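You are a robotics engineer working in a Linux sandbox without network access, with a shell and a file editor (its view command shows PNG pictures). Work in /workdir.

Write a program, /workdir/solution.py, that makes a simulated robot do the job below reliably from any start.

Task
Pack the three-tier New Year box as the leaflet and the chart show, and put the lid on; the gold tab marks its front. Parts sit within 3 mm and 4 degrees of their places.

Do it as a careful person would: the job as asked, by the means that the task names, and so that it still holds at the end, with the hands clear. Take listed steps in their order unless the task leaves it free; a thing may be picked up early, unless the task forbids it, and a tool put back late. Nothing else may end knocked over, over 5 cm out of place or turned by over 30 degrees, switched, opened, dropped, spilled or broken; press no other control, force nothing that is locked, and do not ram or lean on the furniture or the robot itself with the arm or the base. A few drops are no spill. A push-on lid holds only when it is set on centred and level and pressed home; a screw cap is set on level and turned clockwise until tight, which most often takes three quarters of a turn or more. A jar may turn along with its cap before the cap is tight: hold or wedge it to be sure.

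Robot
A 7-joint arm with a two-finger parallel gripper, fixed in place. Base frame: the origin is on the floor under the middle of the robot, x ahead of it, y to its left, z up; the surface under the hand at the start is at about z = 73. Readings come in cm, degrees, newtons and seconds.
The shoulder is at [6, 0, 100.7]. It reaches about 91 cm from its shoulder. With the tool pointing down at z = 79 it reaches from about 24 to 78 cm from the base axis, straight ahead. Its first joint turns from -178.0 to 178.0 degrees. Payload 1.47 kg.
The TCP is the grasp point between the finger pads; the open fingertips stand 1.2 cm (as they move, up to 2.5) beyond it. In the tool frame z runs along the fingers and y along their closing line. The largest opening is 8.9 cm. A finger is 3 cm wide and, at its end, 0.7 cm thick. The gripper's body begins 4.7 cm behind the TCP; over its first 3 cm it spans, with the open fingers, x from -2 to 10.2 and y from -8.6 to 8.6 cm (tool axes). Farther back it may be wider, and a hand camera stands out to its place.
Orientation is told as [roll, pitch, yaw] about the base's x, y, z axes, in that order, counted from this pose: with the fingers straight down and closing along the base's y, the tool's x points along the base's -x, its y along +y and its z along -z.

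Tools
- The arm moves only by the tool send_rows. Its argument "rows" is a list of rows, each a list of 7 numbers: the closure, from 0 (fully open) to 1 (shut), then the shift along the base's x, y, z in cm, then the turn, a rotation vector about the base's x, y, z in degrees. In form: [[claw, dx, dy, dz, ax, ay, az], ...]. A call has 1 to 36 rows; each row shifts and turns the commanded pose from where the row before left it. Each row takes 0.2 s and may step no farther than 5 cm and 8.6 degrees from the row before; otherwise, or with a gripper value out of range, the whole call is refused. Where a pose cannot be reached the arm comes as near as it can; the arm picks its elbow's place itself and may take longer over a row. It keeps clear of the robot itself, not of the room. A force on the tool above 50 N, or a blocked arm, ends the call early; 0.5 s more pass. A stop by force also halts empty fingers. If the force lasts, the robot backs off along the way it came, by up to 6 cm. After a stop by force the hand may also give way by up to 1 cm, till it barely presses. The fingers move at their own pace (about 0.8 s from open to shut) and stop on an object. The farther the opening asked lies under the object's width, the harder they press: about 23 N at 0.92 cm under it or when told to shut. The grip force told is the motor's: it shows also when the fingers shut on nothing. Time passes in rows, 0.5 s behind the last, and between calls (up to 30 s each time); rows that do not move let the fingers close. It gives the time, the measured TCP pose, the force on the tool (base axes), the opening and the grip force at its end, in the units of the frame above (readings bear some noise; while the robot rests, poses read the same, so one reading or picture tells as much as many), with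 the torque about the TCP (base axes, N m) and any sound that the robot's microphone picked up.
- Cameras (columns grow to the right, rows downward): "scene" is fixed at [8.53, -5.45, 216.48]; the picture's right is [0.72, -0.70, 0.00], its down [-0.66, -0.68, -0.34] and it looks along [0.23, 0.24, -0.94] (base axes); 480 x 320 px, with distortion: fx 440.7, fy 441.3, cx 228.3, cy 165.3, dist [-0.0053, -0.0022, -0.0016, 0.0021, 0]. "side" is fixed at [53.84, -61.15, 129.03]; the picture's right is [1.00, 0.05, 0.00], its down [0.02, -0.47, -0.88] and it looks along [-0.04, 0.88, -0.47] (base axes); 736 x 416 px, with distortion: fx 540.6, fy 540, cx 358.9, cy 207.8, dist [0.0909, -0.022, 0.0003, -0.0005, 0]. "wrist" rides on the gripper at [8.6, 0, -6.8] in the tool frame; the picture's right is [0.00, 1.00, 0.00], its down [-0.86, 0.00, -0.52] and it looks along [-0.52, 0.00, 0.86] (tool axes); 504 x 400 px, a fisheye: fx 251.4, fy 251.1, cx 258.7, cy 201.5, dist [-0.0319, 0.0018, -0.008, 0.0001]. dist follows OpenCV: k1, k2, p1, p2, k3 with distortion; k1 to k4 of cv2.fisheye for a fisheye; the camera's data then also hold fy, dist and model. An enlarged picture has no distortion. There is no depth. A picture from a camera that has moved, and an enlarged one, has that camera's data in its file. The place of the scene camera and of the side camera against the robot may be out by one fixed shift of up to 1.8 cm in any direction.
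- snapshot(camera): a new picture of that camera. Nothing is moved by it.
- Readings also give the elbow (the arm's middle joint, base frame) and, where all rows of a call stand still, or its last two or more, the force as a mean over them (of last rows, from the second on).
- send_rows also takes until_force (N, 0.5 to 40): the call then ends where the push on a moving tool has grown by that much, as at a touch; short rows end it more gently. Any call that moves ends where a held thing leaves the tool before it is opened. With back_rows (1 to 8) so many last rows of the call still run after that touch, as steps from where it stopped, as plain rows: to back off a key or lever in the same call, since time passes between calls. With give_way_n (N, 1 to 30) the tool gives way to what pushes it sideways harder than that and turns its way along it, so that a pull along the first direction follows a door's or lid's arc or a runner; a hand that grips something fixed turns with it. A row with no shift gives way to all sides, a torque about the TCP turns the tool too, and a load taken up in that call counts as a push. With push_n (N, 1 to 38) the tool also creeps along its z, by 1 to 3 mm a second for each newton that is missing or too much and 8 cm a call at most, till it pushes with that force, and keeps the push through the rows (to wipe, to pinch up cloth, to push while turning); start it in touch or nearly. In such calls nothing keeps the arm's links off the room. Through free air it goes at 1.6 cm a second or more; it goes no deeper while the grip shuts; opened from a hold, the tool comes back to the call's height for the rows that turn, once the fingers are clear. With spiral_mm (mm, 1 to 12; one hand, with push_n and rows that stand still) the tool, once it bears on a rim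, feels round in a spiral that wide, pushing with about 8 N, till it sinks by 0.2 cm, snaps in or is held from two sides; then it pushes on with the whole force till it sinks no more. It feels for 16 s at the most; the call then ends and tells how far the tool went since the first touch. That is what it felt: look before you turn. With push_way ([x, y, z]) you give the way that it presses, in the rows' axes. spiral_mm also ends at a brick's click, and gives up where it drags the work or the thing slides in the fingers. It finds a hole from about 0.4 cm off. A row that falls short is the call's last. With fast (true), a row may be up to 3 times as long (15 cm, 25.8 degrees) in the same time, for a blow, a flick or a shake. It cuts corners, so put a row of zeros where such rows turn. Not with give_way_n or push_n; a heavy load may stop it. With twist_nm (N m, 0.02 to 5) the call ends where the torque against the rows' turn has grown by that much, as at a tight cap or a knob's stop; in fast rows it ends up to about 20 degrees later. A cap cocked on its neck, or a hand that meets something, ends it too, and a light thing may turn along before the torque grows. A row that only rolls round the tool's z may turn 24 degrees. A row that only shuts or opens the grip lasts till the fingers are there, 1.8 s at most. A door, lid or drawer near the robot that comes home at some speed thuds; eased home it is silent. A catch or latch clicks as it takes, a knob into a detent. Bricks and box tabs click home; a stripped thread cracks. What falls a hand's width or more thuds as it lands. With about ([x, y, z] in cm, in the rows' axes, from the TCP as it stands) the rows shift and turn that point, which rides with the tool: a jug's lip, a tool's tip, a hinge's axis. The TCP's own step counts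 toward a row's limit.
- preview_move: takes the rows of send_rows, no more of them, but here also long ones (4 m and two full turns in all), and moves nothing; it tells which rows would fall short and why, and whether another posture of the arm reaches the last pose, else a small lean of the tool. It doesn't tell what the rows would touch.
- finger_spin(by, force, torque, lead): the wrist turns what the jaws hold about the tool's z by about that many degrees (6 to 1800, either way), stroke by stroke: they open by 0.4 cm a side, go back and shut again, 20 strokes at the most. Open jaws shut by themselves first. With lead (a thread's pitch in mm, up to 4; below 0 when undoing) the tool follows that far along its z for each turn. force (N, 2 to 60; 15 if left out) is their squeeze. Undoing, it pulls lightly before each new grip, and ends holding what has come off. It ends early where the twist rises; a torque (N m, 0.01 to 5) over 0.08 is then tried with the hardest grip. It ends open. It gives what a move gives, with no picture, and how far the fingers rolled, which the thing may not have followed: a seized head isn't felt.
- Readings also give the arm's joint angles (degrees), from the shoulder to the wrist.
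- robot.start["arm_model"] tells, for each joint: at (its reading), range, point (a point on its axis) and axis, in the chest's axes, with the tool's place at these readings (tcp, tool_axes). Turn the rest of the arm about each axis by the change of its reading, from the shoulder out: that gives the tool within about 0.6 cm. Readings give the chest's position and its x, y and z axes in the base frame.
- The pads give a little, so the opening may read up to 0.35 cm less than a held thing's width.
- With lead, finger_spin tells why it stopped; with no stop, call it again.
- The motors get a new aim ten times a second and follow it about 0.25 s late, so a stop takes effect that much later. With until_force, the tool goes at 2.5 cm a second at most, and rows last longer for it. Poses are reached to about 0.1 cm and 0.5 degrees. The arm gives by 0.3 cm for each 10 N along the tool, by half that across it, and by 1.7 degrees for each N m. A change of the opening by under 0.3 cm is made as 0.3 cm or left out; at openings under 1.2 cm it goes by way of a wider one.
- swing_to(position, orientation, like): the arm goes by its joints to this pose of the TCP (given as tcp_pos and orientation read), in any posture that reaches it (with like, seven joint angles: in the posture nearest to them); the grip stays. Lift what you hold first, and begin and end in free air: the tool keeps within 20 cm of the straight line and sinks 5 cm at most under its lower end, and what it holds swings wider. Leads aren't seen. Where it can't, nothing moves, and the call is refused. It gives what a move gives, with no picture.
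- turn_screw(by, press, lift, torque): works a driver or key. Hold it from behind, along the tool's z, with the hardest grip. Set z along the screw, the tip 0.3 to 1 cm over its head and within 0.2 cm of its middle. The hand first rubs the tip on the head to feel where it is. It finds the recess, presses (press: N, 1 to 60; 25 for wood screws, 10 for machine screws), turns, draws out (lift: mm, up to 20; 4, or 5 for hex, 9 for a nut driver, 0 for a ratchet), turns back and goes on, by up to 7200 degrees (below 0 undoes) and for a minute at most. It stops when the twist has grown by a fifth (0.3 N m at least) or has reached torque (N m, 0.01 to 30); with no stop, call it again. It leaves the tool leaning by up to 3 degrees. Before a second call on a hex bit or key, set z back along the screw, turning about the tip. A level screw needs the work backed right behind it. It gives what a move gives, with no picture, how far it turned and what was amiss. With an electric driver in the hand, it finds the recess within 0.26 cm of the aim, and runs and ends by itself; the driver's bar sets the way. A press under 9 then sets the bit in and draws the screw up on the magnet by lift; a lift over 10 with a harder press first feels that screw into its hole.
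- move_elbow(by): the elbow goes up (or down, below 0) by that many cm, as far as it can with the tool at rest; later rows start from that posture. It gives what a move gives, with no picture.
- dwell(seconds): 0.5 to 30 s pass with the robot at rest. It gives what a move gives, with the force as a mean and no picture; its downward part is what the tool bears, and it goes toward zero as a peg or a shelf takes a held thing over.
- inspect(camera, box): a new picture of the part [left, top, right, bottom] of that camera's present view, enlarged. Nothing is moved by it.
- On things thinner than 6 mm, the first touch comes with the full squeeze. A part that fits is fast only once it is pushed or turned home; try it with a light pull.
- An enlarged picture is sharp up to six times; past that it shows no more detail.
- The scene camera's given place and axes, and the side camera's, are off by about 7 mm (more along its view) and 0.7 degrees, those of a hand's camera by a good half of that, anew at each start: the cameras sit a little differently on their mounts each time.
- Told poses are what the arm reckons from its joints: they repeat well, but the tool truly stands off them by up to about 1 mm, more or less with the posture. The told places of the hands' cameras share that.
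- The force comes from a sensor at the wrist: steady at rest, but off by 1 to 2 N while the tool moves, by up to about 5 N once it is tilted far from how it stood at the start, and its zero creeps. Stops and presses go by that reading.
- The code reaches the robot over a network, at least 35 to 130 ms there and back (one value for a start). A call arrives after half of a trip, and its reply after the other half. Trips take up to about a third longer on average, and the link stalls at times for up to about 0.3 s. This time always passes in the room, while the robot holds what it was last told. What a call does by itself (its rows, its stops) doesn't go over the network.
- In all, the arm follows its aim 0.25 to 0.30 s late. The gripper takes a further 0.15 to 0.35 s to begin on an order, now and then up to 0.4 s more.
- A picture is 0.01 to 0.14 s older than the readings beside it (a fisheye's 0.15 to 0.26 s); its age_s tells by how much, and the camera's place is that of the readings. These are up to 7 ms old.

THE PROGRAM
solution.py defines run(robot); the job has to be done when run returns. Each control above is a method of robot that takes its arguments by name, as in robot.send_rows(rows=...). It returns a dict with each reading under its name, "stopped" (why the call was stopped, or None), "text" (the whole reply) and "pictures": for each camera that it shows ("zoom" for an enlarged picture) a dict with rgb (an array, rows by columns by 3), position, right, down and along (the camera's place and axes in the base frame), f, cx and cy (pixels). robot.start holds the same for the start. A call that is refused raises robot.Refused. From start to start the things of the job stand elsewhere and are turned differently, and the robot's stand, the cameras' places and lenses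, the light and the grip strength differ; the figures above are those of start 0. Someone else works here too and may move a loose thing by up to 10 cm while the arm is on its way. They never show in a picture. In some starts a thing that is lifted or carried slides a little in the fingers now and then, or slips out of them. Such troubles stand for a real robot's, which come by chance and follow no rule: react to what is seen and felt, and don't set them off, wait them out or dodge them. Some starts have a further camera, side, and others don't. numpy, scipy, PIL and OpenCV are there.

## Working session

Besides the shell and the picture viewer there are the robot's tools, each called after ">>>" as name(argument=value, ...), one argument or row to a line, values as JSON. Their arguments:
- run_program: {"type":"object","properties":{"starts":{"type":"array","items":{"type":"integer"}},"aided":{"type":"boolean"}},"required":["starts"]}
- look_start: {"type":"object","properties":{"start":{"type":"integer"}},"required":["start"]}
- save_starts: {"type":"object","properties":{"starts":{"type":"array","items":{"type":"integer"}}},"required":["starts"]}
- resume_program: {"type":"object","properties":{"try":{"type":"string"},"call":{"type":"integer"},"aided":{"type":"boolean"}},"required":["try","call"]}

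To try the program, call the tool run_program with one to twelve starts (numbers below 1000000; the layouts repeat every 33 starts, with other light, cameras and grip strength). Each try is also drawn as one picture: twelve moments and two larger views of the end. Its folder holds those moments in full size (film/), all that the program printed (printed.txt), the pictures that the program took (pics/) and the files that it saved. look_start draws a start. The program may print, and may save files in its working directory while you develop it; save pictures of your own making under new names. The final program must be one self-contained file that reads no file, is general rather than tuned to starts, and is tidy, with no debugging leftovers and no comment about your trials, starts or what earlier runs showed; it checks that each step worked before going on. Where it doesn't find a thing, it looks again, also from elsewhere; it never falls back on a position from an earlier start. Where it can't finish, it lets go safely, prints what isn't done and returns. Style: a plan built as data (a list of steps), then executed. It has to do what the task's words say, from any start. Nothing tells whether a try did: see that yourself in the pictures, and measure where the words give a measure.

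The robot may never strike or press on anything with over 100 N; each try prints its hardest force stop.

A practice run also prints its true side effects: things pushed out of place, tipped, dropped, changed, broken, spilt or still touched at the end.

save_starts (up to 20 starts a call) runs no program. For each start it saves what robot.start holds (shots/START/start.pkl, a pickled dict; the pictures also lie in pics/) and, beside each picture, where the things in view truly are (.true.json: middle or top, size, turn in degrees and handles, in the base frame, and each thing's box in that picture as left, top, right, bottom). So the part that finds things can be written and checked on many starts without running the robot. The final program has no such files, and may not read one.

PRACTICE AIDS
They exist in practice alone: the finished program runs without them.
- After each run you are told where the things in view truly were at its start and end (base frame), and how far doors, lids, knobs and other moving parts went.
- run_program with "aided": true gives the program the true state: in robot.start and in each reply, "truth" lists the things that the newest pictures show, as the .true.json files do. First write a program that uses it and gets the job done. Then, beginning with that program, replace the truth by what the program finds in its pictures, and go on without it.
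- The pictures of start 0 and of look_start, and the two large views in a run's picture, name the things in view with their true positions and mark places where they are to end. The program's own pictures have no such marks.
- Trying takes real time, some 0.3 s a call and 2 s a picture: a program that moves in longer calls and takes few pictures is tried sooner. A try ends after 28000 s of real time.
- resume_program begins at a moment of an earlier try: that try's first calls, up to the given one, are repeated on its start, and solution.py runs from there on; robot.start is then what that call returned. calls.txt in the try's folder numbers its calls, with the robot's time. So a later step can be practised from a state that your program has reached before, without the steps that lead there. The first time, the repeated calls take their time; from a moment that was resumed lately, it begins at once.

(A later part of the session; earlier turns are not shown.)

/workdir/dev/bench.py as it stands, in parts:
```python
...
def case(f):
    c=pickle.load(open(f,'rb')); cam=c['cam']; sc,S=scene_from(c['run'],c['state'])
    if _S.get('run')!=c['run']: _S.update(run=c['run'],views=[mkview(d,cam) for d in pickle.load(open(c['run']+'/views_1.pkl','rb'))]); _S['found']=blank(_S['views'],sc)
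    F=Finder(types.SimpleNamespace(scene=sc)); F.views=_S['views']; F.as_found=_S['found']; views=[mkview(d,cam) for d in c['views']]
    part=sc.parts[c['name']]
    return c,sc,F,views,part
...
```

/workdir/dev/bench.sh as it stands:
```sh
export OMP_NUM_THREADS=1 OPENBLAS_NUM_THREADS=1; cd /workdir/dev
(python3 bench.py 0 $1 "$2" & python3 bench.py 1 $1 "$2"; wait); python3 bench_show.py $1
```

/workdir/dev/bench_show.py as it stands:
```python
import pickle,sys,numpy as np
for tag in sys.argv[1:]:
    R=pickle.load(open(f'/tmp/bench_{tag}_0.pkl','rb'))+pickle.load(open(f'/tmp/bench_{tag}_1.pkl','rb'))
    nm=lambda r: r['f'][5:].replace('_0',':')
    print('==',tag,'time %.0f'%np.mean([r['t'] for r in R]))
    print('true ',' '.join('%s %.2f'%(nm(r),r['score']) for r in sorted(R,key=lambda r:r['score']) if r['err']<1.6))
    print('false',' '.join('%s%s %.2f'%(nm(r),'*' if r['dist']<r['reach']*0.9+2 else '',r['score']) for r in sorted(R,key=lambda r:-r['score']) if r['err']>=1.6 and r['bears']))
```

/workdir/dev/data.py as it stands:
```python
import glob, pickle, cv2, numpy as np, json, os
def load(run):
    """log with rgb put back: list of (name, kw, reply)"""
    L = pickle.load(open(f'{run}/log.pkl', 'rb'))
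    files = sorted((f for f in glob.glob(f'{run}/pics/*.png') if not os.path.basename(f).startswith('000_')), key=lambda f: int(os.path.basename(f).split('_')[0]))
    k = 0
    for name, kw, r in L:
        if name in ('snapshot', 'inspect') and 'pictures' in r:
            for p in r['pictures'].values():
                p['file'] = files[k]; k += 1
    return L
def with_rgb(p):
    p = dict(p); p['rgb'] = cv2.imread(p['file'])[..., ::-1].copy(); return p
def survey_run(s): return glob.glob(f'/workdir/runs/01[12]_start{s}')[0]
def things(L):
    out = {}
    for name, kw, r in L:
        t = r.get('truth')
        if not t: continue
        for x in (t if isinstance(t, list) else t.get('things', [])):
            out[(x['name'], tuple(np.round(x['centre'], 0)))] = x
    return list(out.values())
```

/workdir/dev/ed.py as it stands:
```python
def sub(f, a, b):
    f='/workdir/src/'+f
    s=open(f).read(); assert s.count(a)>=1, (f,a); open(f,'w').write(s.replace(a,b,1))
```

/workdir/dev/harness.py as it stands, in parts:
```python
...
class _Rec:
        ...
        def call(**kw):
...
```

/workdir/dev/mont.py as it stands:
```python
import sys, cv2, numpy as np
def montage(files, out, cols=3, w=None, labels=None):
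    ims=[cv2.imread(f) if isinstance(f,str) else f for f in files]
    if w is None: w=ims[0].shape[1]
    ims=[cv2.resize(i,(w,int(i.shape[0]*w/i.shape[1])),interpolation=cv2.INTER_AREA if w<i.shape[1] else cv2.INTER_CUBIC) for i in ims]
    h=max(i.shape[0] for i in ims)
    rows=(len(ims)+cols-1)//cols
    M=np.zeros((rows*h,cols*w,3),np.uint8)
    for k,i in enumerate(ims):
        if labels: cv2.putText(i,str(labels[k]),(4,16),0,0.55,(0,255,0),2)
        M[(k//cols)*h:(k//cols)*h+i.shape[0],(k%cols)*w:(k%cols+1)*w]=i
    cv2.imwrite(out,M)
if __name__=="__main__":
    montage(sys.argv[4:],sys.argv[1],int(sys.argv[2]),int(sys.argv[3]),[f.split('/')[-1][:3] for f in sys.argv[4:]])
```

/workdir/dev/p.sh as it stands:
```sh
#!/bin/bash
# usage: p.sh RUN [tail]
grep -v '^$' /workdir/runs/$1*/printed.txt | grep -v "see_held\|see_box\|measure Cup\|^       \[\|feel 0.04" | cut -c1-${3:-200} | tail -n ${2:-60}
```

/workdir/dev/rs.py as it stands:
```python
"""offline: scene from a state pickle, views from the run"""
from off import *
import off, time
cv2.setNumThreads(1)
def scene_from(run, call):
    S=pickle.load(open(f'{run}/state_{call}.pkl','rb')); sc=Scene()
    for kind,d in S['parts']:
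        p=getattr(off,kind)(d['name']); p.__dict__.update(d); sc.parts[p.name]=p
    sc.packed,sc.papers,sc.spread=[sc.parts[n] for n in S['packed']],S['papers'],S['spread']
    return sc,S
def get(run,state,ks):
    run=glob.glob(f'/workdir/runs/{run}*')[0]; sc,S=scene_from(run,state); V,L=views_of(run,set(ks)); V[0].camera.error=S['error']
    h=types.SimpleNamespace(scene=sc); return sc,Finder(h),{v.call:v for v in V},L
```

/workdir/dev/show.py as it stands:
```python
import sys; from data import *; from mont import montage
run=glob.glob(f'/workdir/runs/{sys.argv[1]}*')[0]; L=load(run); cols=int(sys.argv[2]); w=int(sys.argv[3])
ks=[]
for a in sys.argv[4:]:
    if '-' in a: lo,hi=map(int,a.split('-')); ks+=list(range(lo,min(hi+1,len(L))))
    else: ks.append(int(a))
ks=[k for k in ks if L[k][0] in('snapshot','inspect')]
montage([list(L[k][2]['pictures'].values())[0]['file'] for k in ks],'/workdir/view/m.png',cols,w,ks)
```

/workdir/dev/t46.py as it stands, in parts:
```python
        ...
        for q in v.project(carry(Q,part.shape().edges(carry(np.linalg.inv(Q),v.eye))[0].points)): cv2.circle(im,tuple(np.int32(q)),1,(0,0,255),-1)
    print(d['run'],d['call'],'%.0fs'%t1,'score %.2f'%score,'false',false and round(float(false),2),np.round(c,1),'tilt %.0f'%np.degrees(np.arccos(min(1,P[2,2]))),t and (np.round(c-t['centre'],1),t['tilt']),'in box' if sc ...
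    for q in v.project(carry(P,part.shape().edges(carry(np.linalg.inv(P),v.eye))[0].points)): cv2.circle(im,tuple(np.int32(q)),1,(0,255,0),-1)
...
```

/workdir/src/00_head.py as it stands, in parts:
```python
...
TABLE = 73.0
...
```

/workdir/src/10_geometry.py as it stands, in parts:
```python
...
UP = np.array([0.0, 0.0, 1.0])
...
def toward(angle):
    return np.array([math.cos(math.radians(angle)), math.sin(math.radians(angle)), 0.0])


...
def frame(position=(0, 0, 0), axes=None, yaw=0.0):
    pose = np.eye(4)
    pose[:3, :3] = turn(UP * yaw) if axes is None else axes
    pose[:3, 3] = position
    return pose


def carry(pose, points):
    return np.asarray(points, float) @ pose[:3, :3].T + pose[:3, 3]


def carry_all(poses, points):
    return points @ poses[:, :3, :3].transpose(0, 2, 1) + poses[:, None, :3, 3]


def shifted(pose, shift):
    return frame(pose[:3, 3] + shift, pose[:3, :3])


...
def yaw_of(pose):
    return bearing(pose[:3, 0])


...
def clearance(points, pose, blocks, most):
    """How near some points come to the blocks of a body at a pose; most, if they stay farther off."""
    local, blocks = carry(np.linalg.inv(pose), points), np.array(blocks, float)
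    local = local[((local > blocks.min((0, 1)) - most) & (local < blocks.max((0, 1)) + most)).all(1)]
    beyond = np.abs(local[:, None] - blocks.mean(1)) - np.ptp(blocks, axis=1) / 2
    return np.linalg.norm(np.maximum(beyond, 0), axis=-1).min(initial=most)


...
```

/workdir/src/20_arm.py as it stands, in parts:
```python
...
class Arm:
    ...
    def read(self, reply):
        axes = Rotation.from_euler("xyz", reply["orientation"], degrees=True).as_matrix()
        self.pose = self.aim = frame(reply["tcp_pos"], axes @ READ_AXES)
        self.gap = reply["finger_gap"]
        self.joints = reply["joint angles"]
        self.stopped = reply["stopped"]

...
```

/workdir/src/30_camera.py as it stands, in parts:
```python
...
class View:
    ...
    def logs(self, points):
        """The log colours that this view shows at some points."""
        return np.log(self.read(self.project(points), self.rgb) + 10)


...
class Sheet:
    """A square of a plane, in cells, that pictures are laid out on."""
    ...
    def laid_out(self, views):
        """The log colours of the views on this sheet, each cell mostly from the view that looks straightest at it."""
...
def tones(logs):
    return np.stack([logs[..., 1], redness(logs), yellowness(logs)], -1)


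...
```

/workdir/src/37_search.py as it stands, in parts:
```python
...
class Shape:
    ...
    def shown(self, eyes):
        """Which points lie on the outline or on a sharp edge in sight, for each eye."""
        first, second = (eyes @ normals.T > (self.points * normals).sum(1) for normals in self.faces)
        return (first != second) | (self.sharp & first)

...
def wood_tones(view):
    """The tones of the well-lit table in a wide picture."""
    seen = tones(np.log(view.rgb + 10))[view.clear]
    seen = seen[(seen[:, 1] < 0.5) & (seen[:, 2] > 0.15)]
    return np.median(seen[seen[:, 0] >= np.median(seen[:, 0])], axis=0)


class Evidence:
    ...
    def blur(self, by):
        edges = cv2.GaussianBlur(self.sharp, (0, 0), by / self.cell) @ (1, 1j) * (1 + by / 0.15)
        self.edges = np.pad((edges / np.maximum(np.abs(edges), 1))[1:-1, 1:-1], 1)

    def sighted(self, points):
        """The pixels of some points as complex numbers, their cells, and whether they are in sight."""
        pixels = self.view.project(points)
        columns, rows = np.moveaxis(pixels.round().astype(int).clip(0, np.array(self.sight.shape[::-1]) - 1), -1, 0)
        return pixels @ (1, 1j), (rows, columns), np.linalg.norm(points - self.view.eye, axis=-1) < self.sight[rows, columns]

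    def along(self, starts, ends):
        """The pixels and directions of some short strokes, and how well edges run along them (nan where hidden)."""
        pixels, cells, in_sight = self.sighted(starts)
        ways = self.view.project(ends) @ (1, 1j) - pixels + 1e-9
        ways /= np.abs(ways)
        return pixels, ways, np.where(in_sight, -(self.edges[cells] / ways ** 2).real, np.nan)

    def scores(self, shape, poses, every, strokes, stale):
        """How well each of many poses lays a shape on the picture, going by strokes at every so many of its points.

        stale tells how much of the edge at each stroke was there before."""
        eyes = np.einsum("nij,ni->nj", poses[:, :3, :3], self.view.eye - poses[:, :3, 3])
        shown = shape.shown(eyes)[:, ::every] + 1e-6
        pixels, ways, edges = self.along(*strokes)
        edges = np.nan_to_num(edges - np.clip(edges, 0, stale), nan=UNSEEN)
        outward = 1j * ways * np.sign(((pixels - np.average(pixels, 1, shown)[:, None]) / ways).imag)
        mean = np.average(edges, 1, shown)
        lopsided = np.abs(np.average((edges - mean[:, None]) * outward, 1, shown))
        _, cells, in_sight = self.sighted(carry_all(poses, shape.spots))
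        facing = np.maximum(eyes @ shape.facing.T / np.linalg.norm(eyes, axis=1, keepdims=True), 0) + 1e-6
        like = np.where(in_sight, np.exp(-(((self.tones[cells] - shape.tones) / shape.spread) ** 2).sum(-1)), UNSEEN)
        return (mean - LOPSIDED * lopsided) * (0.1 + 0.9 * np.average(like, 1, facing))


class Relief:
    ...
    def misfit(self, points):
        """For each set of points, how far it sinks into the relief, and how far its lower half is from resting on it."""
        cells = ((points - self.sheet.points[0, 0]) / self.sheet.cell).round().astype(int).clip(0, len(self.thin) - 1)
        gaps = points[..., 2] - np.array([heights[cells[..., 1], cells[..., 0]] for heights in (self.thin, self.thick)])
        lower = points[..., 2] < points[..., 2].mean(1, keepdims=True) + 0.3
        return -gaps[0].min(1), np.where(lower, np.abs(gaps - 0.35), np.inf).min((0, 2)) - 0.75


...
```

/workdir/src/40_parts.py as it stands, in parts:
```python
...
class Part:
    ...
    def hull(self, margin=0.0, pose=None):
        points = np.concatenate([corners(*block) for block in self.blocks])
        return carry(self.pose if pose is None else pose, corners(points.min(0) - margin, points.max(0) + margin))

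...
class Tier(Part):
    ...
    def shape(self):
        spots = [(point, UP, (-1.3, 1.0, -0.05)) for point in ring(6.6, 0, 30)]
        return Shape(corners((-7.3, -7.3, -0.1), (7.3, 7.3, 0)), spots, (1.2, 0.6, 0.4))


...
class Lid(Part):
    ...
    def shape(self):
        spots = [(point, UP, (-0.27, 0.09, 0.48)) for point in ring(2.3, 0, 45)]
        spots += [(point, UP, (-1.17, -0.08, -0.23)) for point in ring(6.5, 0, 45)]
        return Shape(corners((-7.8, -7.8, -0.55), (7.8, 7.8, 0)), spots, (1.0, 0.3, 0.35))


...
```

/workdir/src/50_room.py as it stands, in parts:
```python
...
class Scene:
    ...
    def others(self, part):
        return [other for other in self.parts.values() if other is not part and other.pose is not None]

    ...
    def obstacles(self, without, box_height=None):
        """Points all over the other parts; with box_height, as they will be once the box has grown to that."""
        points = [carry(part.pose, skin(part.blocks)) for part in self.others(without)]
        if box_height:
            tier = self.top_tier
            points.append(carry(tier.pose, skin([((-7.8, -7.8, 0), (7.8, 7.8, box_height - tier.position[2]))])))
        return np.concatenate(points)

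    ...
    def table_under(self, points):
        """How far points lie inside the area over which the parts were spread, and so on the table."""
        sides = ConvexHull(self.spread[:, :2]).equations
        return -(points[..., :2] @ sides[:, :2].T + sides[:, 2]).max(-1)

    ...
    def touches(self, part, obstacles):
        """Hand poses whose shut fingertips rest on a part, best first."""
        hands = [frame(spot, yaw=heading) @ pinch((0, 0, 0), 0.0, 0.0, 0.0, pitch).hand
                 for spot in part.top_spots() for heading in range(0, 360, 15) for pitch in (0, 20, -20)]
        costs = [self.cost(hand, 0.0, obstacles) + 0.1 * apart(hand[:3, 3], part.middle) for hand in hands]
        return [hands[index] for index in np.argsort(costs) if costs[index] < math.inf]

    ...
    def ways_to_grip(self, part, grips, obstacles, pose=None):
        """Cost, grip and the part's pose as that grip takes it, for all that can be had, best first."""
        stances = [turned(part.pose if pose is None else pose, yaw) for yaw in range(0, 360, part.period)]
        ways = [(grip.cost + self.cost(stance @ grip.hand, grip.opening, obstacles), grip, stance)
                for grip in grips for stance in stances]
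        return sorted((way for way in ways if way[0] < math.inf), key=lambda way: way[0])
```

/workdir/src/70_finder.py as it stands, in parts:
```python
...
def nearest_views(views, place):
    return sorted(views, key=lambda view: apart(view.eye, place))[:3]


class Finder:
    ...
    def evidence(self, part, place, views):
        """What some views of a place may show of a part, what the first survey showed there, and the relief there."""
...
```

```bash
cd /workdir/dev; for f in 031_start77_0118 031_start77_0124 031_start79_0122 031_start79_0128 031_start81_0204 031_start82_0356 031_start82_0362 031_start82_0392 031_start82_0398; do echo $f.pkl >> ../bench/list.txt; done; cat off.py | head -30; time bash bench.sh s3 "pass"
```

```text
"""offline helpers: exec the sources, build Views from logs"""
import sys, glob, types
sys.path.insert(0, '/workdir/dev')
from data import *
from mont import montage
for f in sorted(glob.glob('/workdir/src/*.py')): exec(compile(open(f).read(), f, 'exec'))
class FakeRobot:
    def __init__(s, run, L):
        s.start = dict(L[0][2]); s.start['pictures'] = {k: dict(v, rgb=cv2.imread(f'{run}/pics/000_{k}.png')[..., ::-1].copy()) for k, v in s.start['pictures'].items()}
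def views_of(run, which=None):
    L = load(run); out = []
    if 'wrist' in L[0][2]['pictures']:
        rb = FakeRobot(run, L); arm = Arm(rb); cam = Camera(rb, arm)
    else:
        S = pickle.load(open(sorted(glob.glob(run + '/state_*.pkl'))[0], 'rb')); arm = Arm(types.SimpleNamespace(start=L[0][2])); cam = types.SimpleNamespace(seat=S['seat'], error=S['error'])
    for k, (name, kw, r) in enumerate(L):
        if 'tcp_pos' in r and name != 'start': arm.read(r)
        if name in ('snapshot', 'inspect') and 'pictures' in r and (which is None or k in which):
            v = View(with_rgb(list(r['pictures'].values())[0]), arm.pose, arm.gap, cam); v.call = k; out.append(v)
    return out, L
def bgr(a): return np.ascontiguousarray(np.clip(a, 0, 255).astype(np.uint8)[..., ::-1]) if a.ndim == 3 else cv2.cvtColor(np.clip(a, 0, 255).astype(np.uint8), cv2.COLOR_GRAY2BGR)
def tagged(s, batch='014'):
    """views of a collection run, with the camera calibrated"""
    run=f'/workdir/runs/{batch}_start{s}'; V,L=views_of(run); cam=V[0].camera
    for v in V: v.tag=L[v.call][2].get('tag'); v.truth=L[v.call][2].get('truth') or []
    C=[v for v in V if v.tag=='calib']; C=C[1:] if s==10 else C
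    t=[x for x in C[-1].truth if 'footed' in x['name']][0]
    bot=Tier('b',frame(np.r_[t['centre'][:2],80]-toward(t['yaw']-90)*0.4,yaw=t['yaw']))
    f=f'{run}/calib.pkl'
    if os.path.exists(f): cam.error,bot.pose=pickle.load(open(f,'rb'))
== s3 time 14
true  82:137 0.11 79:122 0.16 79:109 0.17 79:103 0.19 82:392 0.23 82:143 0.28 82:131 0.28 77:185 0.31 77:611 0.31 78:631 0.33 77:143 0.33 80:139 0.35 77:118 0.35 82:356 0.35 77:402 0.37 77:396 0.37 78:124 0.37 77:124 0.38 81:204 0.38 78:606 0.39 78:130 0.40 77:124 0.42 77:118 0.42 78:100 0.43 82:098 0.47 77:575 0.50 80:102 0.55 78:271 0.65 77:549 0.66 78:453 0.68 77:359 0.75
false 80:163 0.38 77:259 0.35 78:136 0.32 77:167 0.31 78:643 0.27 80:201 0.26 77:205 0.25 78:655 0.25 80:295 0.24 78:769 0.22 82:398 0.21 82:362* 0.20 79:133 0.20 79:115 0.18 80:169 0.17 79:128* 0.16 77:173 0.15 77:191 0.15 79:127 0.14 82:149 0.14 78:793 0.12 78:787 0.11 77:265 0.11 79:121 0.11
real	6m39.470s
user	13m2.380s
sys	0m4.151s
```

```bash
cd /workdir/dev; python3 bench_show.py s2; cat bench_show.py bench_ov.py; python3 bench_ov.py s3 82:137 79:122 79:109 82:392 82:143 79:128
```

```text
== s2 time 14
true  77:185 0.31 77:611 0.32 82:143 0.33 82:131 0.33 77:143 0.33 80:139 0.34 78:631 0.36 77:396 0.37 77:402 0.37 78:130 0.38 78:606 0.39 78:124 0.40 78:100 0.49 77:575 0.51 80:102 0.56 82:098 0.59 77:549 0.67 78:271 0.67 78:453 0.69 77:359 0.81
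false 80:163 0.38 77:259 0.36 78:136 0.33 77:167 0.30 78:643 0.27 80:201 0.26 77:205 0.26 78:769 0.26 79:115 0.25 82:137* 0.25 79:103* 0.22 79:109 0.21 77:118* 0.20 80:169 0.19 79:121 0.19 77:191 0.16 82:149 0.15 77:265 0.13 78:793 0.11
import pickle,sys,numpy as np
for tag in sys.argv[1:]:
    R=pickle.load(open(f'/tmp/bench_{tag}_0.pkl','rb'))+pickle.load(open(f'/tmp/bench_{tag}_1.pkl','rb'))
    nm=lambda r: r['f'][5:].replace('_0',':')
    print('==',tag,'time %.0f'%np.mean([r['t'] for r in R]))
    print('true ',' '.join('%s %.2f'%(nm(r),r['score']) for r in sorted(R,key=lambda r:r['score']) if r['err']<1.6))
    print('false',' '.join('%s%s %.2f'%(nm(r),'*' if r['dist']<r['reach']*0.9+2 else '',r['score']) for r in sorted(R,key=lambda r:-r['score']) if r['err']>=1.6 and r['bears']))
"""bench_ov.py tag run:call... : new views and old views with the found pose"""
from bench import *
R=pickle.load(open(f'/tmp/bench_{sys.argv[1]}_0.pkl','rb'))+pickle.load(open(f'/tmp/bench_{sys.argv[1]}_1.pkl','rb')); rows=[]
for a in sys.argv[2:]:
    r=[r for r in R if r['f'][5:].replace('_0',':')==a][0]; c,sc,F,views,part=case(r['file']); P=r['pose']; ims=[]
    for v in views+sorted(F.views,key=lambda v:apart(v.eye,c['place']))[:3]:
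        im=bgr(v.rgb).copy(); s=int(24*v.focus[0]/np.linalg.norm(v.eye-r['mid'])); m=v.project(r['mid']); k=260/s
        im=cv2.resize(cv2.getRectSubPix(im,(s,s),tuple(map(float,m))),(260,260))
        for q in v.project(carry(P,part.shape().edges(carry(np.linalg.inv(P),v.eye))[0].points))[::2]: cv2.circle(im,tuple(np.int32((q-m)*k+130)),1,(0,255,0),-1)
        cv2.putText(im,a,(2,12),0,0.45,(255,0,0),1); ims.append(im)
    rows.append(np.hstack(ims))
cv2.imwrite('/workdir/view/m.png',np.vstack(rows))
```

View /workdir/view/m.png

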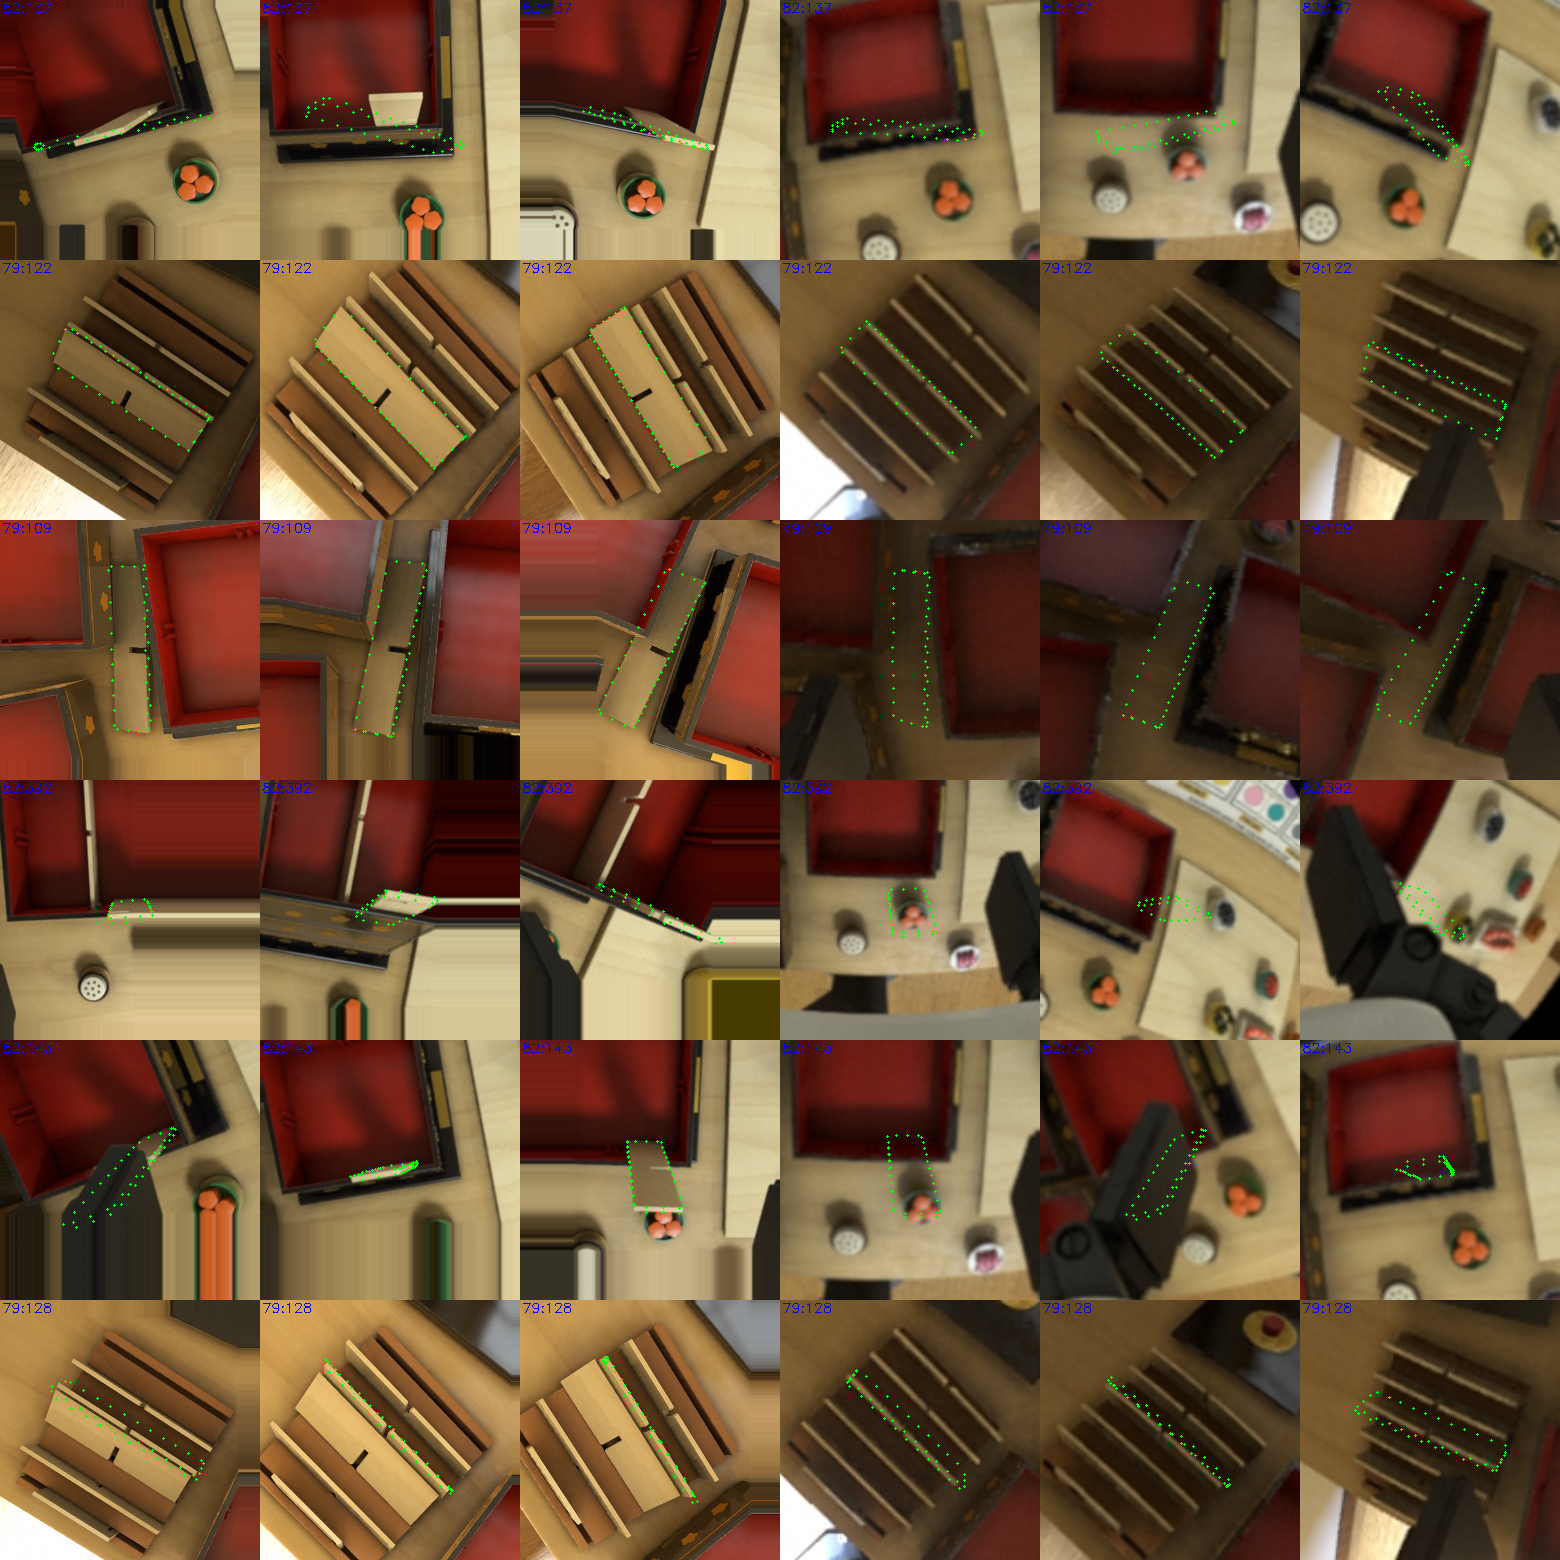

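```bash
cd /workdir/dev; cat > bench_why.py <<'EOF'
"""bench_why.py tag run:call... : terms of the score of the found pose"""
from bench import *
R=pickle.load(open(f'/tmp/bench_{sys.argv[1]}_0.pkl','rb'))+pickle.load(open(f'/tmp/bench_{sys.argv[1]}_1.pkl','rb'))
np.set_printoptions(precision=2,suppress=True,linewidth=200)
for a in sys.argv[2:]:
    r=[r for r in R if r['f'][5:].replace('_0',':')==a][0]; c,sc,F,views,part=case(r['file']); P=r['pose'][None]; shape=part.shape()
    ev,old,rel=F.evidence(part,c['place'],views)
    for e in ev: e.blur(0.06)
    for e in old: e.blur(0.12)
    strokes=[carry_all(P,p) for p in (shape.points,shape.points+0.05*shape.along)]
    stale=sum(1.3/len(old)*np.fmax(o.along(*strokes)[2],0) for o in old)
    print(a,'score %.2f'%r['score'],'relief',np.round(rel.misfit(carry_all(P,shape.points)),2).ravel(),'mid',r['mid'],c['stray'] and c['stray']['centre'])
    for e in ev:
        eyes=np.einsum("nij,ni->nj",P[:,:3,:3],e.view.eye-P[:,:3,3]); shown=shape.shown(eyes)[0]
        _,_,edges=e.along(*strokes); ed=edges[0][shown]; st=(stale+0*edges[0:1])[0][shown] if np.ndim(stale) else 0
        _,cells,ins=e.sighted(carry_all(P,shape.spots)); facing=(eyes@shape.facing.T)[0]>0
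        t=e.tones[cells][0][facing&ins[0]]
        print('   hidden %.2f edge %.2f stale %.2f score %.2f'%(np.isnan(ed).mean(),np.nanmean(ed),np.nanmean(np.clip(ed,0,np.nan_to_num(st))),e.scores(shape,P,1,strokes,stale)[0]),'tones',len(t),np.median(t,0) if len(t) else '')
EOF
python3 bench_why.py s3 79:122 79:109 79:103 82:392 82:143 77:185 77:611 78:643 80:201 77:205 78:655 2>&1 | grep -v Warn
```

```text
79:122 score 0.16 relief [ 0.04 -0.75] mid [ 6.39 58.88 75.44] [6.3, 58.9, 75.5]
   hidden 0.57 edge 0.49 stale 0.00 score 0.13 tones 4 [-0.23  0.07  0.16]
   hidden 0.31 edge 0.63 stale 0.00 score 0.17 tones 4 [0.19 0.06 0.16]
   hidden 0.27 edge 0.61 stale 0.01 score 0.18 tones 4 [0.14 0.05 0.15]
79:109 score 0.17 relief [-0.07 -0.73] mid [35.99 46.27 73.99] [36.0, 46.4, 73.9]
   hidden 0.32 edge 0.68 stale 0.05 score 0.17 tones 8 [0.11 0.06 0.16]
   hidden 0.12 edge 0.66 stale 0.15 score 0.16 tones 8 [0.   0.06 0.17]
   hidden 0.16 edge 0.65 stale 0.14 score 0.17 tones 6 [0.22 0.05 0.16]
79:103 score 0.19 relief [ 0.17 -0.75] mid [35.99 46.29 73.88] [36.0, 46.4, 73.9]
   hidden 0.31 edge 0.83 stale 0.05 score 0.23 tones 8 [-0.01  0.05  0.16]
   hidden 0.12 edge 0.66 stale 0.13 score 0.16 tones 8 [0.04 0.05 0.16]
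   hidden 0.16 edge 0.67 stale 0.11 score 0.18 tones 6 [0.1  0.05 0.17]
82:392 score 0.23 relief [-0.56 -0.54] mid [44.55 34.02 90.08] [44.9, 34.0, 89.5]
   hidden 0.00 edge 0.28 stale 0.01 score 0.06 tones 8 [4.54 4.55 4.51]
   hidden 0.40 edge 0.62 stale 0.02 score 0.30 tones 4 [ 0.28 -0.05 -0.09]
   hidden 0.14 edge 0.69 stale 0.03 score 0.35 tones 8 [-0.27  0.05 -0.01]
82:143 score 0.28 relief [-0.43 -0.67] mid [44.22 33.83 82.71] [44.4, 33.6, 82.3]
   hidden 0.81 edge 0.48 stale 0.06 score 0.11 tones 1 [-0.93  0.11 -0.02]
   hidden 0.00 edge 0.70 stale 0.12 score 0.44 tones 8 [ 0.02 -0.   -0.04]
   hidden 0.00 edge 0.67 stale 0.11 score 0.28 tones 8 [-0.37  0.08  0.02]
77:185 score 0.31 relief [-0.99 -0.11] mid [60.38 10.61 75.81] [60.2, 10.6, 75.8]
   hidden 0.00 edge 0.37 stale 0.00 score 0.26 tones 8 [-0.01  0.01  0.01]
   hidden 0.00 edge 0.47 stale 0.00 score 0.36 tones 8 [-0.09  0.01  0.01]
   hidden 0.00 edge 0.42 stale 0.00 score 0.31 tones 8 [ 0.06 -0.   -0.01]
77:611 score 0.31 relief [-0.85 -0.25] mid [64.05 18.88 74.98] [64.1, 18.8, 74.2]
   hidden 0.00 edge 0.48 stale 0.00 score 0.25 tones 8 [ 0.33 -0.04 -0.07]
   hidden 0.00 edge 0.58 stale 0.00 score 0.34 tones 8 [ 0.26 -0.04 -0.07]
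   hidden 0.00 edge 0.60 stale 0.00 score 0.34 tones 8 [ 0.27 -0.04 -0.07]
78:643 score 0.27 relief [-0.42 -0.68] mid [ 60.33 -14.48  76.03] [56.0, -14.5, 75.8]
   hidden 0.00 edge 0.17 stale 0.00 score 0.13 tones 8 [-0.32 -0.   -0.01]
   hidden 0.00 edge 0.61 stale 0.01 score 0.52 tones 8 [-0.11 -0.03 -0.07]
   hidden 0.00 edge 0.23 stale 0.00 score 0.17 tones 8 [-0.05 -0.03 -0.06]
80:201 score 0.26 relief [ 0.14 -0.74] mid [ 45.43 -33.45  74.29] [43.5, -33.6, 75.8]
   hidden 0.08 edge 0.41 stale 0.00 score 0.22 tones 7 [-0.51  0.02  0.04]
   hidden 0.00 edge 0.41 stale 0.00 score 0.21 tones 8 [-0.51  0.02  0.04]
   hidden 0.00 edge 0.55 stale 0.00 score 0.34 tones 8 [-0.49  0.01  0.01]
77:205 score 0.25 relief [-0.55 -0.55] mid [61.17  8.67 79.32] [60.2, 10.6, 75.8]
   hidden 0.00 edge 0.67 stale 0.01 score 0.51 tones 8 [ 0.01 -0.02 -0.05]
   hidden 0.00 edge 0.20 stale 0.00 score 0.15 tones 8 [-0.05 -0.01 -0.04]
   hidden 0.00 edge 0.17 stale 0.00 score 0.09 tones 8 [-0.12 -0.02 -0.06]
78:655 score 0.25 relief [-0.01 -0.75] mid [ 57.55 -13.65  75.19] [56.0, -14.5, 75.8]
   hidden 0.00 edge 0.02 stale 0.00 score 0.00 tones 8 [ 0.17 -0.04 -0.07]
   hidden 0.00 edge 0.55 stale 0.00 score 0.50 tones 8 [-0.34 -0.03 -0.05]
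   hidden 0.18 edge 0.40 stale 0.00 score 0.24 tones 7 [-0.56 -0.01 -0.02]
```

```bash
cd /workdir/dev; cat > t50.py <<'EOF'
from bench import *
np.set_printoptions(precision=2,suppress=True,linewidth=200)
R=pickle.load(open('/tmp/bench_s3_0.pkl','rb'))+pickle.load(open('/tmp/bench_s3_1.pkl','rb'))
def wood2(view,sc,off_=10):
    rays=view.rays(); hits=view.eye+rays*((TABLE-view.eye[2])/np.minimum(rays[...,2:],-0.05))
    seen=tones(np.log(view.rgb+off_))[view.clear&(sc.table_under(hits)>0)]
    seen=seen[(seen[:,1]<0.5)&(seen[:,2]>0.15)]
    return np.median(seen[seen[:,0]>=np.median(seen[:,0])],axis=0)
for r in R:
    if r['err']>1.0: continue
    c,sc,F,views,part=case(r['file']); P=r['pose']; shape=part.shape(); v0=nearest_views(F.views,c['place'])[0]
    w1=wood_tones(v0); w2=wood2(v0,sc); w3=np.median([wood2(v,sc) for v in nearest_views(F.views,c['place'])],0); T=[]
    for v in views:
        eye=carry(np.linalg.inv(P),v.eye); f=shape.facing@eye>0; t=tones(v.logs(carry(P,shape.spots[f])[None]))[0]; T.append(np.median(t,0))
    T=np.median(T,0); print(r['f'][4:],'%.2f'%r['score'],T,T-w1,T-w2,T-w3)
EOF
python3 t50.py 2>&1 | grep -v Warn
```

```text
t77_0118 0.42 [4.78 0.09 0.25] [ 0.02 -0.05 -0.05] [ 0.16 -0.08 -0.08] [ 0.07 -0.06 -0.08]
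t77_0124 0.42 [4.92 0.1  0.25] [ 0.16 -0.05 -0.06] [ 0.3  -0.08 -0.09] [ 0.22 -0.06 -0.09]
t77_0143 0.33 [5.42 0.05 0.21] [ 0.05 -0.   -0.02] [ 0.14 -0.01  0.  ] [ 0.14 -0.    0.02]
t77_0185 0.31 [5.37 0.07 0.23] [0.   0.01 0.01] [0.09 0.   0.02] [0.09 0.   0.02]
t77_0359 0.75 [5.1  0.1  0.26] [ 0.11 -0.02 -0.05] [ 0.08 -0.02 -0.04] [ 0.11 -0.02 -0.04]
t77_0549 0.66 [4.83 0.13 0.29] [ 0.07 -0.02 -0.01] [ 0.21 -0.05 -0.04] [ 0.12 -0.03 -0.04]
t77_0575 0.50 [5.39 0.04 0.19] [ 0.24 -0.04 -0.07] [ 0.18 -0.01 -0.  ] [ 0.11 -0.01 -0.01]
t77_0611 0.31 [5.4  0.04 0.18] [ 0.24 -0.05 -0.08] [ 0.19 -0.02 -0.01] [ 0.19 -0.03 -0.03]
t78_0100 0.43 [4.99 0.16 0.28] [ 0.08 -0.02 -0.04] [ 0.39 -0.05 -0.09] [ 0.18 -0.04 -0.09]
t78_0124 0.37 [5.03 0.17 0.34] [-0.28  0.04  0.07] [-0.27  0.05  0.1 ] [-0.27  0.05  0.1 ]
t78_0130 0.40 [4.98 0.18 0.35] [-0.34  0.05  0.07] [-0.33  0.06  0.1 ] [-0.33  0.06  0.1 ]
t78_0271 0.65 [5.2  0.12 0.25] [ 0.16 -0.06 -0.1 ] [ 0.25 -0.05 -0.08] [ 0.25 -0.05 -0.08]
t78_0453 0.68 [5.09 0.14 0.28] [ 0.05 -0.05 -0.06] [ 0.14 -0.04 -0.04] [ 0.27 -0.06 -0.09]
t78_0606 0.39 [5.1  0.12 0.26] [ 0.06 -0.06 -0.09] [ 0.15 -0.05 -0.07] [ 0.15 -0.05 -0.07]
t78_0631 0.33 [5.04 0.17 0.34] [-0.28  0.04  0.07] [-0.27  0.05  0.09] [-0.27  0.06  0.11]
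t79_0103 0.19 [4.62 0.19 0.43] [0.03 0.05 0.15] [ 0.17 -0.03 -0.02] [ 0.2  -0.03 -0.02]
t79_0109 0.17 [4.71 0.2  0.45] [0.12 0.06 0.17] [ 0.26 -0.03  0.  ] [ 0.29 -0.03  0.  ]
t80_0102 0.55 [4.77 0.2  0.37] [-0.3   0.02  0.02] [-0.38  0.03  0.04] [-0.18  0.01 -0.02]
t80_0139 0.35 [5.28 0.13 0.29] [ 0.03 -0.05 -0.04] [-0.01  0.    0.02] [-0.01  0.    0.02]
t82_0098 0.47 [5.17 0.09 0.31] [ 0.13 -0.04 -0.03] [0.01 0.01 0.05] [ 0.04 -0.03  0.01]
t82_0131 0.28 [4.95 0.15 0.31] [-0.2   0.02 -0.01] [-0.25  0.07  0.04] [-0.21  0.06  0.04]
t82_0143 0.28 [4.66 0.09 0.28] [-0.38 -0.03 -0.06] [-0.5   0.01  0.03] [-0.55  0.01  0.03]
t77_0118 0.35 [4.76 0.09 0.24] [-0.22 -0.03 -0.06] [-0.25 -0.03 -0.05] [-0.22 -0.03 -0.05]
t77_0124 0.38 [4.93 0.09 0.24] [ 0.18 -0.04 -0.04] [-0.05 -0.01 -0.01] [-0.05 -0.03 -0.06]
t79_0122 0.16 [5.04 0.2  0.5 ] [0.17 0.06 0.16] [ 0.72 -0.03  0.05] [ 0.69 -0.03  0.05]
t81_0204 0.38 [4.91 0.14 0.32] [-0.04 -0.02 -0.01] [-0.04  0.03  0.03] [-0.04  0.03  0.03]
t82_0356 0.35 [4.92 0.09 0.29] [-0.23 -0.04 -0.04] [-0.28  0.01  0.01] [-0.24  0.01  0.01]
t82_0392 0.23 [4.75 0.07 0.26] [-0.28 -0.06 -0.09] [-0.4  -0.02 -0.  ] [-0.37 -0.05 -0.05]
```

```bash
cd /workdir/dev; cat > /tmp/e.py <<'EOF'
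from ed import sub
sub('37_search', '''def wood_tones(view):
    """The tones of the well-lit table in a wide picture."""
    seen = tones(np.log(view.rgb + 10))[view.clear]
    seen = seen[(seen[:, 1] < 0.5) & (seen[:, 2] > 0.15)]
    return np.median(seen[seen[:, 0] >= np.median(seen[:, 0])], axis=0)


''', '')
sub('70_finder', '''        wood = wood_tones(nearest_views(self.views, place)[0])
''', '''        wood = self.wood_tones(place)
''')
sub('70_finder', '''    def evidence(self, part, place, views):''', '''    def wood_tones(self, place):
        """The tones of the well-lit table round a place."""
        sheet = Sheet(frame((*place[:2], TABLE)), 30, 0.5)
        seen = tones(sheet.laid_out(nearest_views(self.views, place)))[self.scene.table_under(sheet.points) > -2]
        seen = seen[(seen[:, 1] < 0.5) & (seen[:, 2] > 0.15)]
        return np.median(seen[seen[:, 0] >= np.median(seen[:, 0])], axis=0)

    def evidence(self, part, place, views):''')
sub('70_finder', '''            for part in parts:
                if part.pose is None and part.falls:
''', '''            if near is None:
                self.scene.spread = np.concatenate([part.hull() for part in self.scene.others(None)])
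            for part in parts:
                if part.pose is None and part.falls:
''')
sub('80_packer', '''        self.scene.spread = np.concatenate([part.hull() for part in self.scene.parts.values()])
''', '')
sub('40_parts', '(-0.1, -0.03, -0.06))', '(0, -0.02, -0.02))')
EOF
cat ed.py; PYTHONPATH=. python3 /tmp/e.py; sed -i 's/w1=wood_tones(v0); w2=wood2(v0,sc); w3=.*; T=\[\]/w1=F.wood_tones(c["place"]); w2=wood2(v0,sc); w3=w2; T=[]/' t50.py; python3 t50.py 2>&1 | grep -v Warn | cut -c1-80; ./p.sh 031_start77 25 200
```

```text
def sub(f, a, b):
    f='/workdir/src/'+f
    s=open(f).read(); assert s.count(a)>=1, (f,a); open(f,'w').write(s.replace(a,b,1))
Traceback (most recent call last):
  File "/workdir/dev/t50.py", line 12, in <module>
    w1=F.wood_tones(c["place"]); w2=wood2(v0,sc); w3=w2; T=[]
       ^^^^^^^^^^^^
AttributeError: 'Finder' object has no attribute 'wood_tones'
   [46] calibrate 0.98 [-0.05 -0.23  0.28  0.12  0.12  0.32] [48.98 37.75 80.  ] 46.6
   [48] measure Tier : at [25.88 32.47 78.8 ] yaw 42.0 tilt 0.1 d [-0.18 -0.27 -0.  ] sup 1.00
   [50] measure Tier : at [36.23 56.   78.79] yaw 53.4 tilt 0.1 d [-0.1   0.06 -0.01] sup 1.00
   [52] measure Lid : at [20.45 74.68 74.16] yaw 44.0 tilt 0.5 d [-0.   -0.16  0.01] sup 0.95
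   [54] measure Rack : at [ 6.96 56.75 77.4 ] yaw -36.1 tilt 0.0 d [ 0.47 -0.01  0.  ] sup 0.96
   [56] measure Tray : at [62.9  -5.97 75.78] yaw 91.6 tilt 2.4 d [-0.26  0.19 -0.42] sup 0.99
done: find the parts
   [94] STATE step bottom tier: divider from left to right
   [96] refine Divider first lower divider: at [11.46 62.88 77.51] yaw 143.7 tilt 0.0 d [-0.02 -0.1   0.11] sup 0.98
   [97] lower f4.0: -0.07 over; side [-0.04  0.08] [ 0.1   0.2  -0.24] F [0.1, -0.2, -0.1] roll -60 
   [100] INJECT at row 10 hand [39.15, 43.0, 85.73]
first lower divider: the first lower divider slipped out of the fingers
   [102] STATE step bottom tier: divider from left to right
   [108] FELL BACK first lower divider False
   [118] likeliest 206000: at [39.65 46.74 74.32] up [-0.01  0.95  0.3 ] score 0.36
   [124] likeliest 65106: at [39.67 46.8  74.32] up [0.   0.97 0.25] score 0.40
   [124] LOCATED first lower divider middle [40.9  45.59 74.02] up [-0.   -0.98 -0.22] score 0.40 truth ([40.9, 45.7, 73.7], 106)
   [124] DRAG first lower divider None 2 s
Stopped: there is no room to grip the first lower divider. Not done: bottom tier: divider from left to right; bottom tier: divider from front to back; bottom tier: check; middle tier on; middle tier: 
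real time 214 s, cpu 50 s, 127 callsTraceback (most recent call last):
  File "/tmp/e.py", line 2, in <module>
    sub('37_search', '''def wood_tones(view):
    ~~~^^^^^^^^^^^^^^^^^^^^^^^^^^^^^^^^^^^^^^
        """The tones of the well-lit table in a wide picture."""
        ^^^^^^^^^^^^^^^^^^^^^^^^^^^^^^^^^^^^^^^^^^^^^^^^^^^^^^^^
    ...<4 lines>...
    
    
    ''', '')
    ^^^^^^^^
  File "/workdir/dev/ed.py", line 3, in sub
    s=open(f).read(); assert s.count(a)>=1, (f,a); open(f,'w').write(s.replace(a,b,1))
      ~~~~^^^
FileNotFoundError: [Errno 2] No such file or directory: '/workdir/src/37_search'
```

```bash
cd /workdir/dev; cat > ed.py <<'EOF'
import glob
def sub(f, a, b):
    f=glob.glob('/workdir/src/'+f+'*')[0]
    s=open(f).read(); assert s.count(a)>=1, (f,a); open(f,'w').write(s.replace(a,b,1))
EOF
PYTHONPATH=. python3 /tmp/e.py; python3 t50.py 2>&1 | grep -v Warn | cut -c1-75 | awk 'NR%2==0'; python3 show.py 031_start77 3 500 120 122 124
```

```text
t77_0124 0.42 [4.92 0.1  0.25] [ 0.24 -0.07 -0.09] [ 0.3  -0.08 -0.09] [ 0.
t77_0185 0.31 [5.37 0.07 0.23] [0.06 0.01 0.04] [0.09 0.   0.02] [0.09 0.  
t77_0549 0.66 [4.83 0.13 0.29] [ 0.15 -0.04 -0.04] [ 0.21 -0.05 -0.04] [ 0.
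t77_0611 0.31 [5.4  0.04 0.18] [ 0.14 -0.02 -0.01] [ 0.19 -0.02 -0.01] [ 0.
t78_0124 0.37 [5.03 0.17 0.34] [-0.29  0.05  0.1 ] [-0.27  0.05  0.1 ] [-0.
t78_0271 0.65 [5.2  0.12 0.25] [ 0.28 -0.07 -0.1 ] [ 0.25 -0.05 -0.08] [ 0.
t78_0606 0.39 [5.1  0.12 0.26] [ 0.26 -0.08 -0.12] [ 0.15 -0.05 -0.07] [ 0.
t79_0103 0.19 [4.62 0.19 0.43] [ 0.2  -0.04 -0.01] [ 0.17 -0.03 -0.02] [ 0.
t80_0102 0.55 [4.77 0.2  0.37] [-0.14  0.   -0.01] [-0.38  0.03  0.04] [-0.
t82_0098 0.47 [5.17 0.09 0.31] [ 0.05 -0.03 -0.01] [0.01 0.01 0.05] [0.01 0
t82_0143 0.28 [4.66 0.09 0.28] [-0.59  0.02  0.02] [-0.5   0.01  0.03] [-0.
t77_0124 0.38 [4.93 0.09 0.24] [ 0.02 -0.04 -0.04] [-0.05 -0.01 -0.01] [-0.
t81_0204 0.38 [4.91 0.14 0.32] [-0.05  0.02  0.03] [-0.04  0.03  0.03] [-0.
t82_0392 0.23 [4.75 0.07 0.26] [-0.38 -0.05 -0.06] [-0.4  -0.02 -0.  ] [-0.
```

View /workdir/view/m.png

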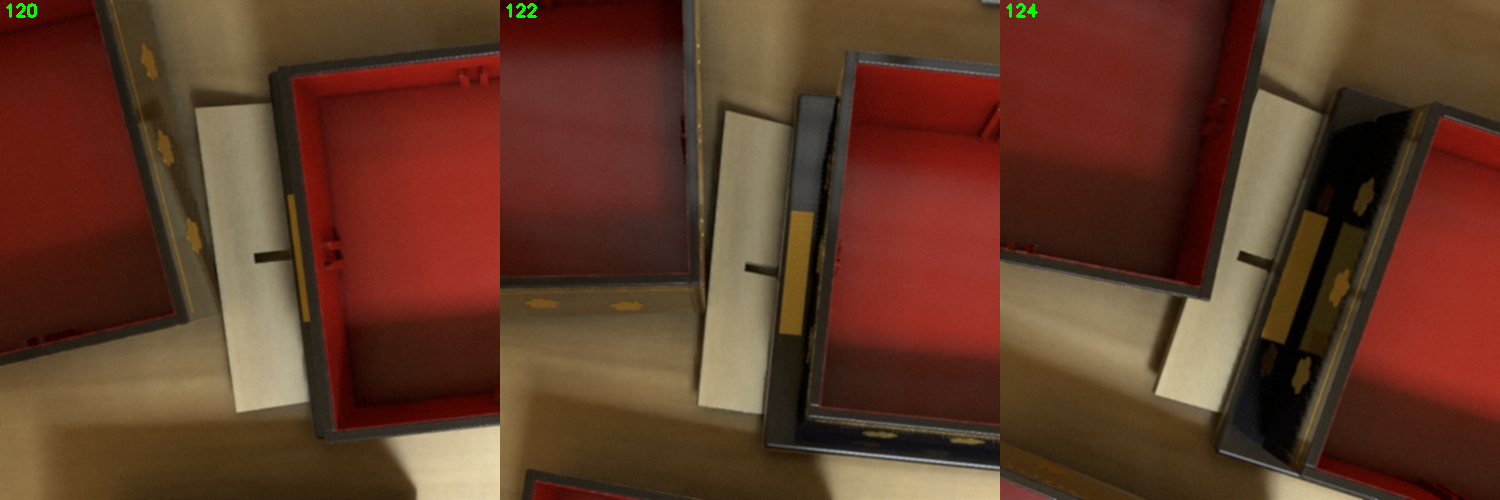

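```bash
cd /workdir/dev; cat > t51.py <<'EOF'
from rs import *
np.set_printoptions(precision=2,suppress=True,linewidth=200)
def located(run,state,call):
    r=glob.glob(f'/workdir/runs/{run}*')[0]; sc,S=scene_from(r,state); L=load(r)
    d=[e for e in L[call][2]['dbg'] if e[0]=='locate'][-1]; p=sc.parts[d[2]]; p.pose=d[4]; p.strayed=True
    return sc,p
if __name__=='__main__':
    sc,p=located('031_start77',102,124)
    ob=sc.obstacles(p); T=sc.touches(p,ob); print(len(T),[ (t[:3,3],t[2,:3]) for t in T[:3]])
    body=p.hull(pose=frame()); half=np.maximum(np.ptp(body,axis=0)/2-0.25,0.33); core=[(body.mean(0)-half,body.mean(0)+half)]
    print(yaw_of(p.pose),sc.table_under(p.hull()).min())
    for h in range(0,360,10):
        c=[clearance(ob,shifted(p.pose,toward(h)*l+0.45*UP),core,1.0) for l in np.arange(1.5,17,1.5)]
        if c[0]>0: print(h,np.array(c),[len(sc.ways_to_grip(p,p.rough_grips,ob,shifted(p.pose,toward(h)*l))) for l in np.arange(1.5,17,1.5)])
    for q in sc.others(p): print(q.name,q.position,yaw_of(q.pose))
EOF
python3 t51.py
```

```text
20 [(array([37.26, 43.09, 76.94]), array([ 0.,  0., -1.])), (array([36.99, 42.94, 77.33]), array([ 0.34, -0.  , -0.94])), (array([36.96, 43.01, 77.33]), array([ 0.34, -0.  , -0.94]))]
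-133.3173995836535 6.280088261232336
50 [0.23 0.17 0.09 0.2  0.29 0.36 0.47 0.52 0.63 0.7  0.79] [0, 0, 0, 0, 0, 0, 0, 0, 0, 0, 0]
60 [0. 0. 0. 0. 0. 0. 0. 0. 0. 0. 0.] [0, 0, 0, 0, 0, 0, 0, 0, 0, 0, 0]
220 [0.17 0.   0.   0.   0.   0.   0.   0.   0.   0.   0.  ] [0, 0, 0, 0, 0, 0, 0, 0, 0, 0, 0]
230 [0.05 0.   0.   0.   0.   0.   0.   0.   0.   0.   0.  ] [0, 0, 0, 0, 0, 0, 0, 0, 0, 0, 0]
bottom tier [48.98 37.75 80.  ] -133.3872783955258
middle tier [25.88 32.47 78.8 ] 42.045928733666265
top tier [36.23 56.   78.79] 53.377109369559605
lid [20.45 74.68 74.16] 44.018013827695846
rack [ 6.96 56.75 77.4 ] -36.1352541660035
prawn tray [62.9  -5.97 75.78] 91.5570078906819
taro [75.69 -9.64 75.49] 0.0
carrot [48.69  8.43 76.45] 0.0
lotus root [73.18 12.26 76.45] 0.0
kelp roll [71.42  3.55 76.56] 0.0
black bean [43.17  4.1  75.56] 0.0
chestnut [38.62 24.37 75.47] 0.0
green bean [80.56 18.66 75.49] 0.0
salmon roe [53.57 -0.39 76.43] 0.0
fish cake [34.54 17.28 75.4 ] 0.0
egg roll [67.44 33.36 75.48] 0.0
second lower divider [ 9.62 60.39 77.4 ] 143.8647458339965
third lower divider [ 7.85 57.97 77.4 ] 143.8647458339965
first crossing divider [ 6.08 55.54 77.4 ] 143.8647458339965
second crossing divider [ 4.31 53.12 77.4 ] 143.8647458339965
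short divider [ 2.54 50.7  77.4 ] 143.8647458339965
```

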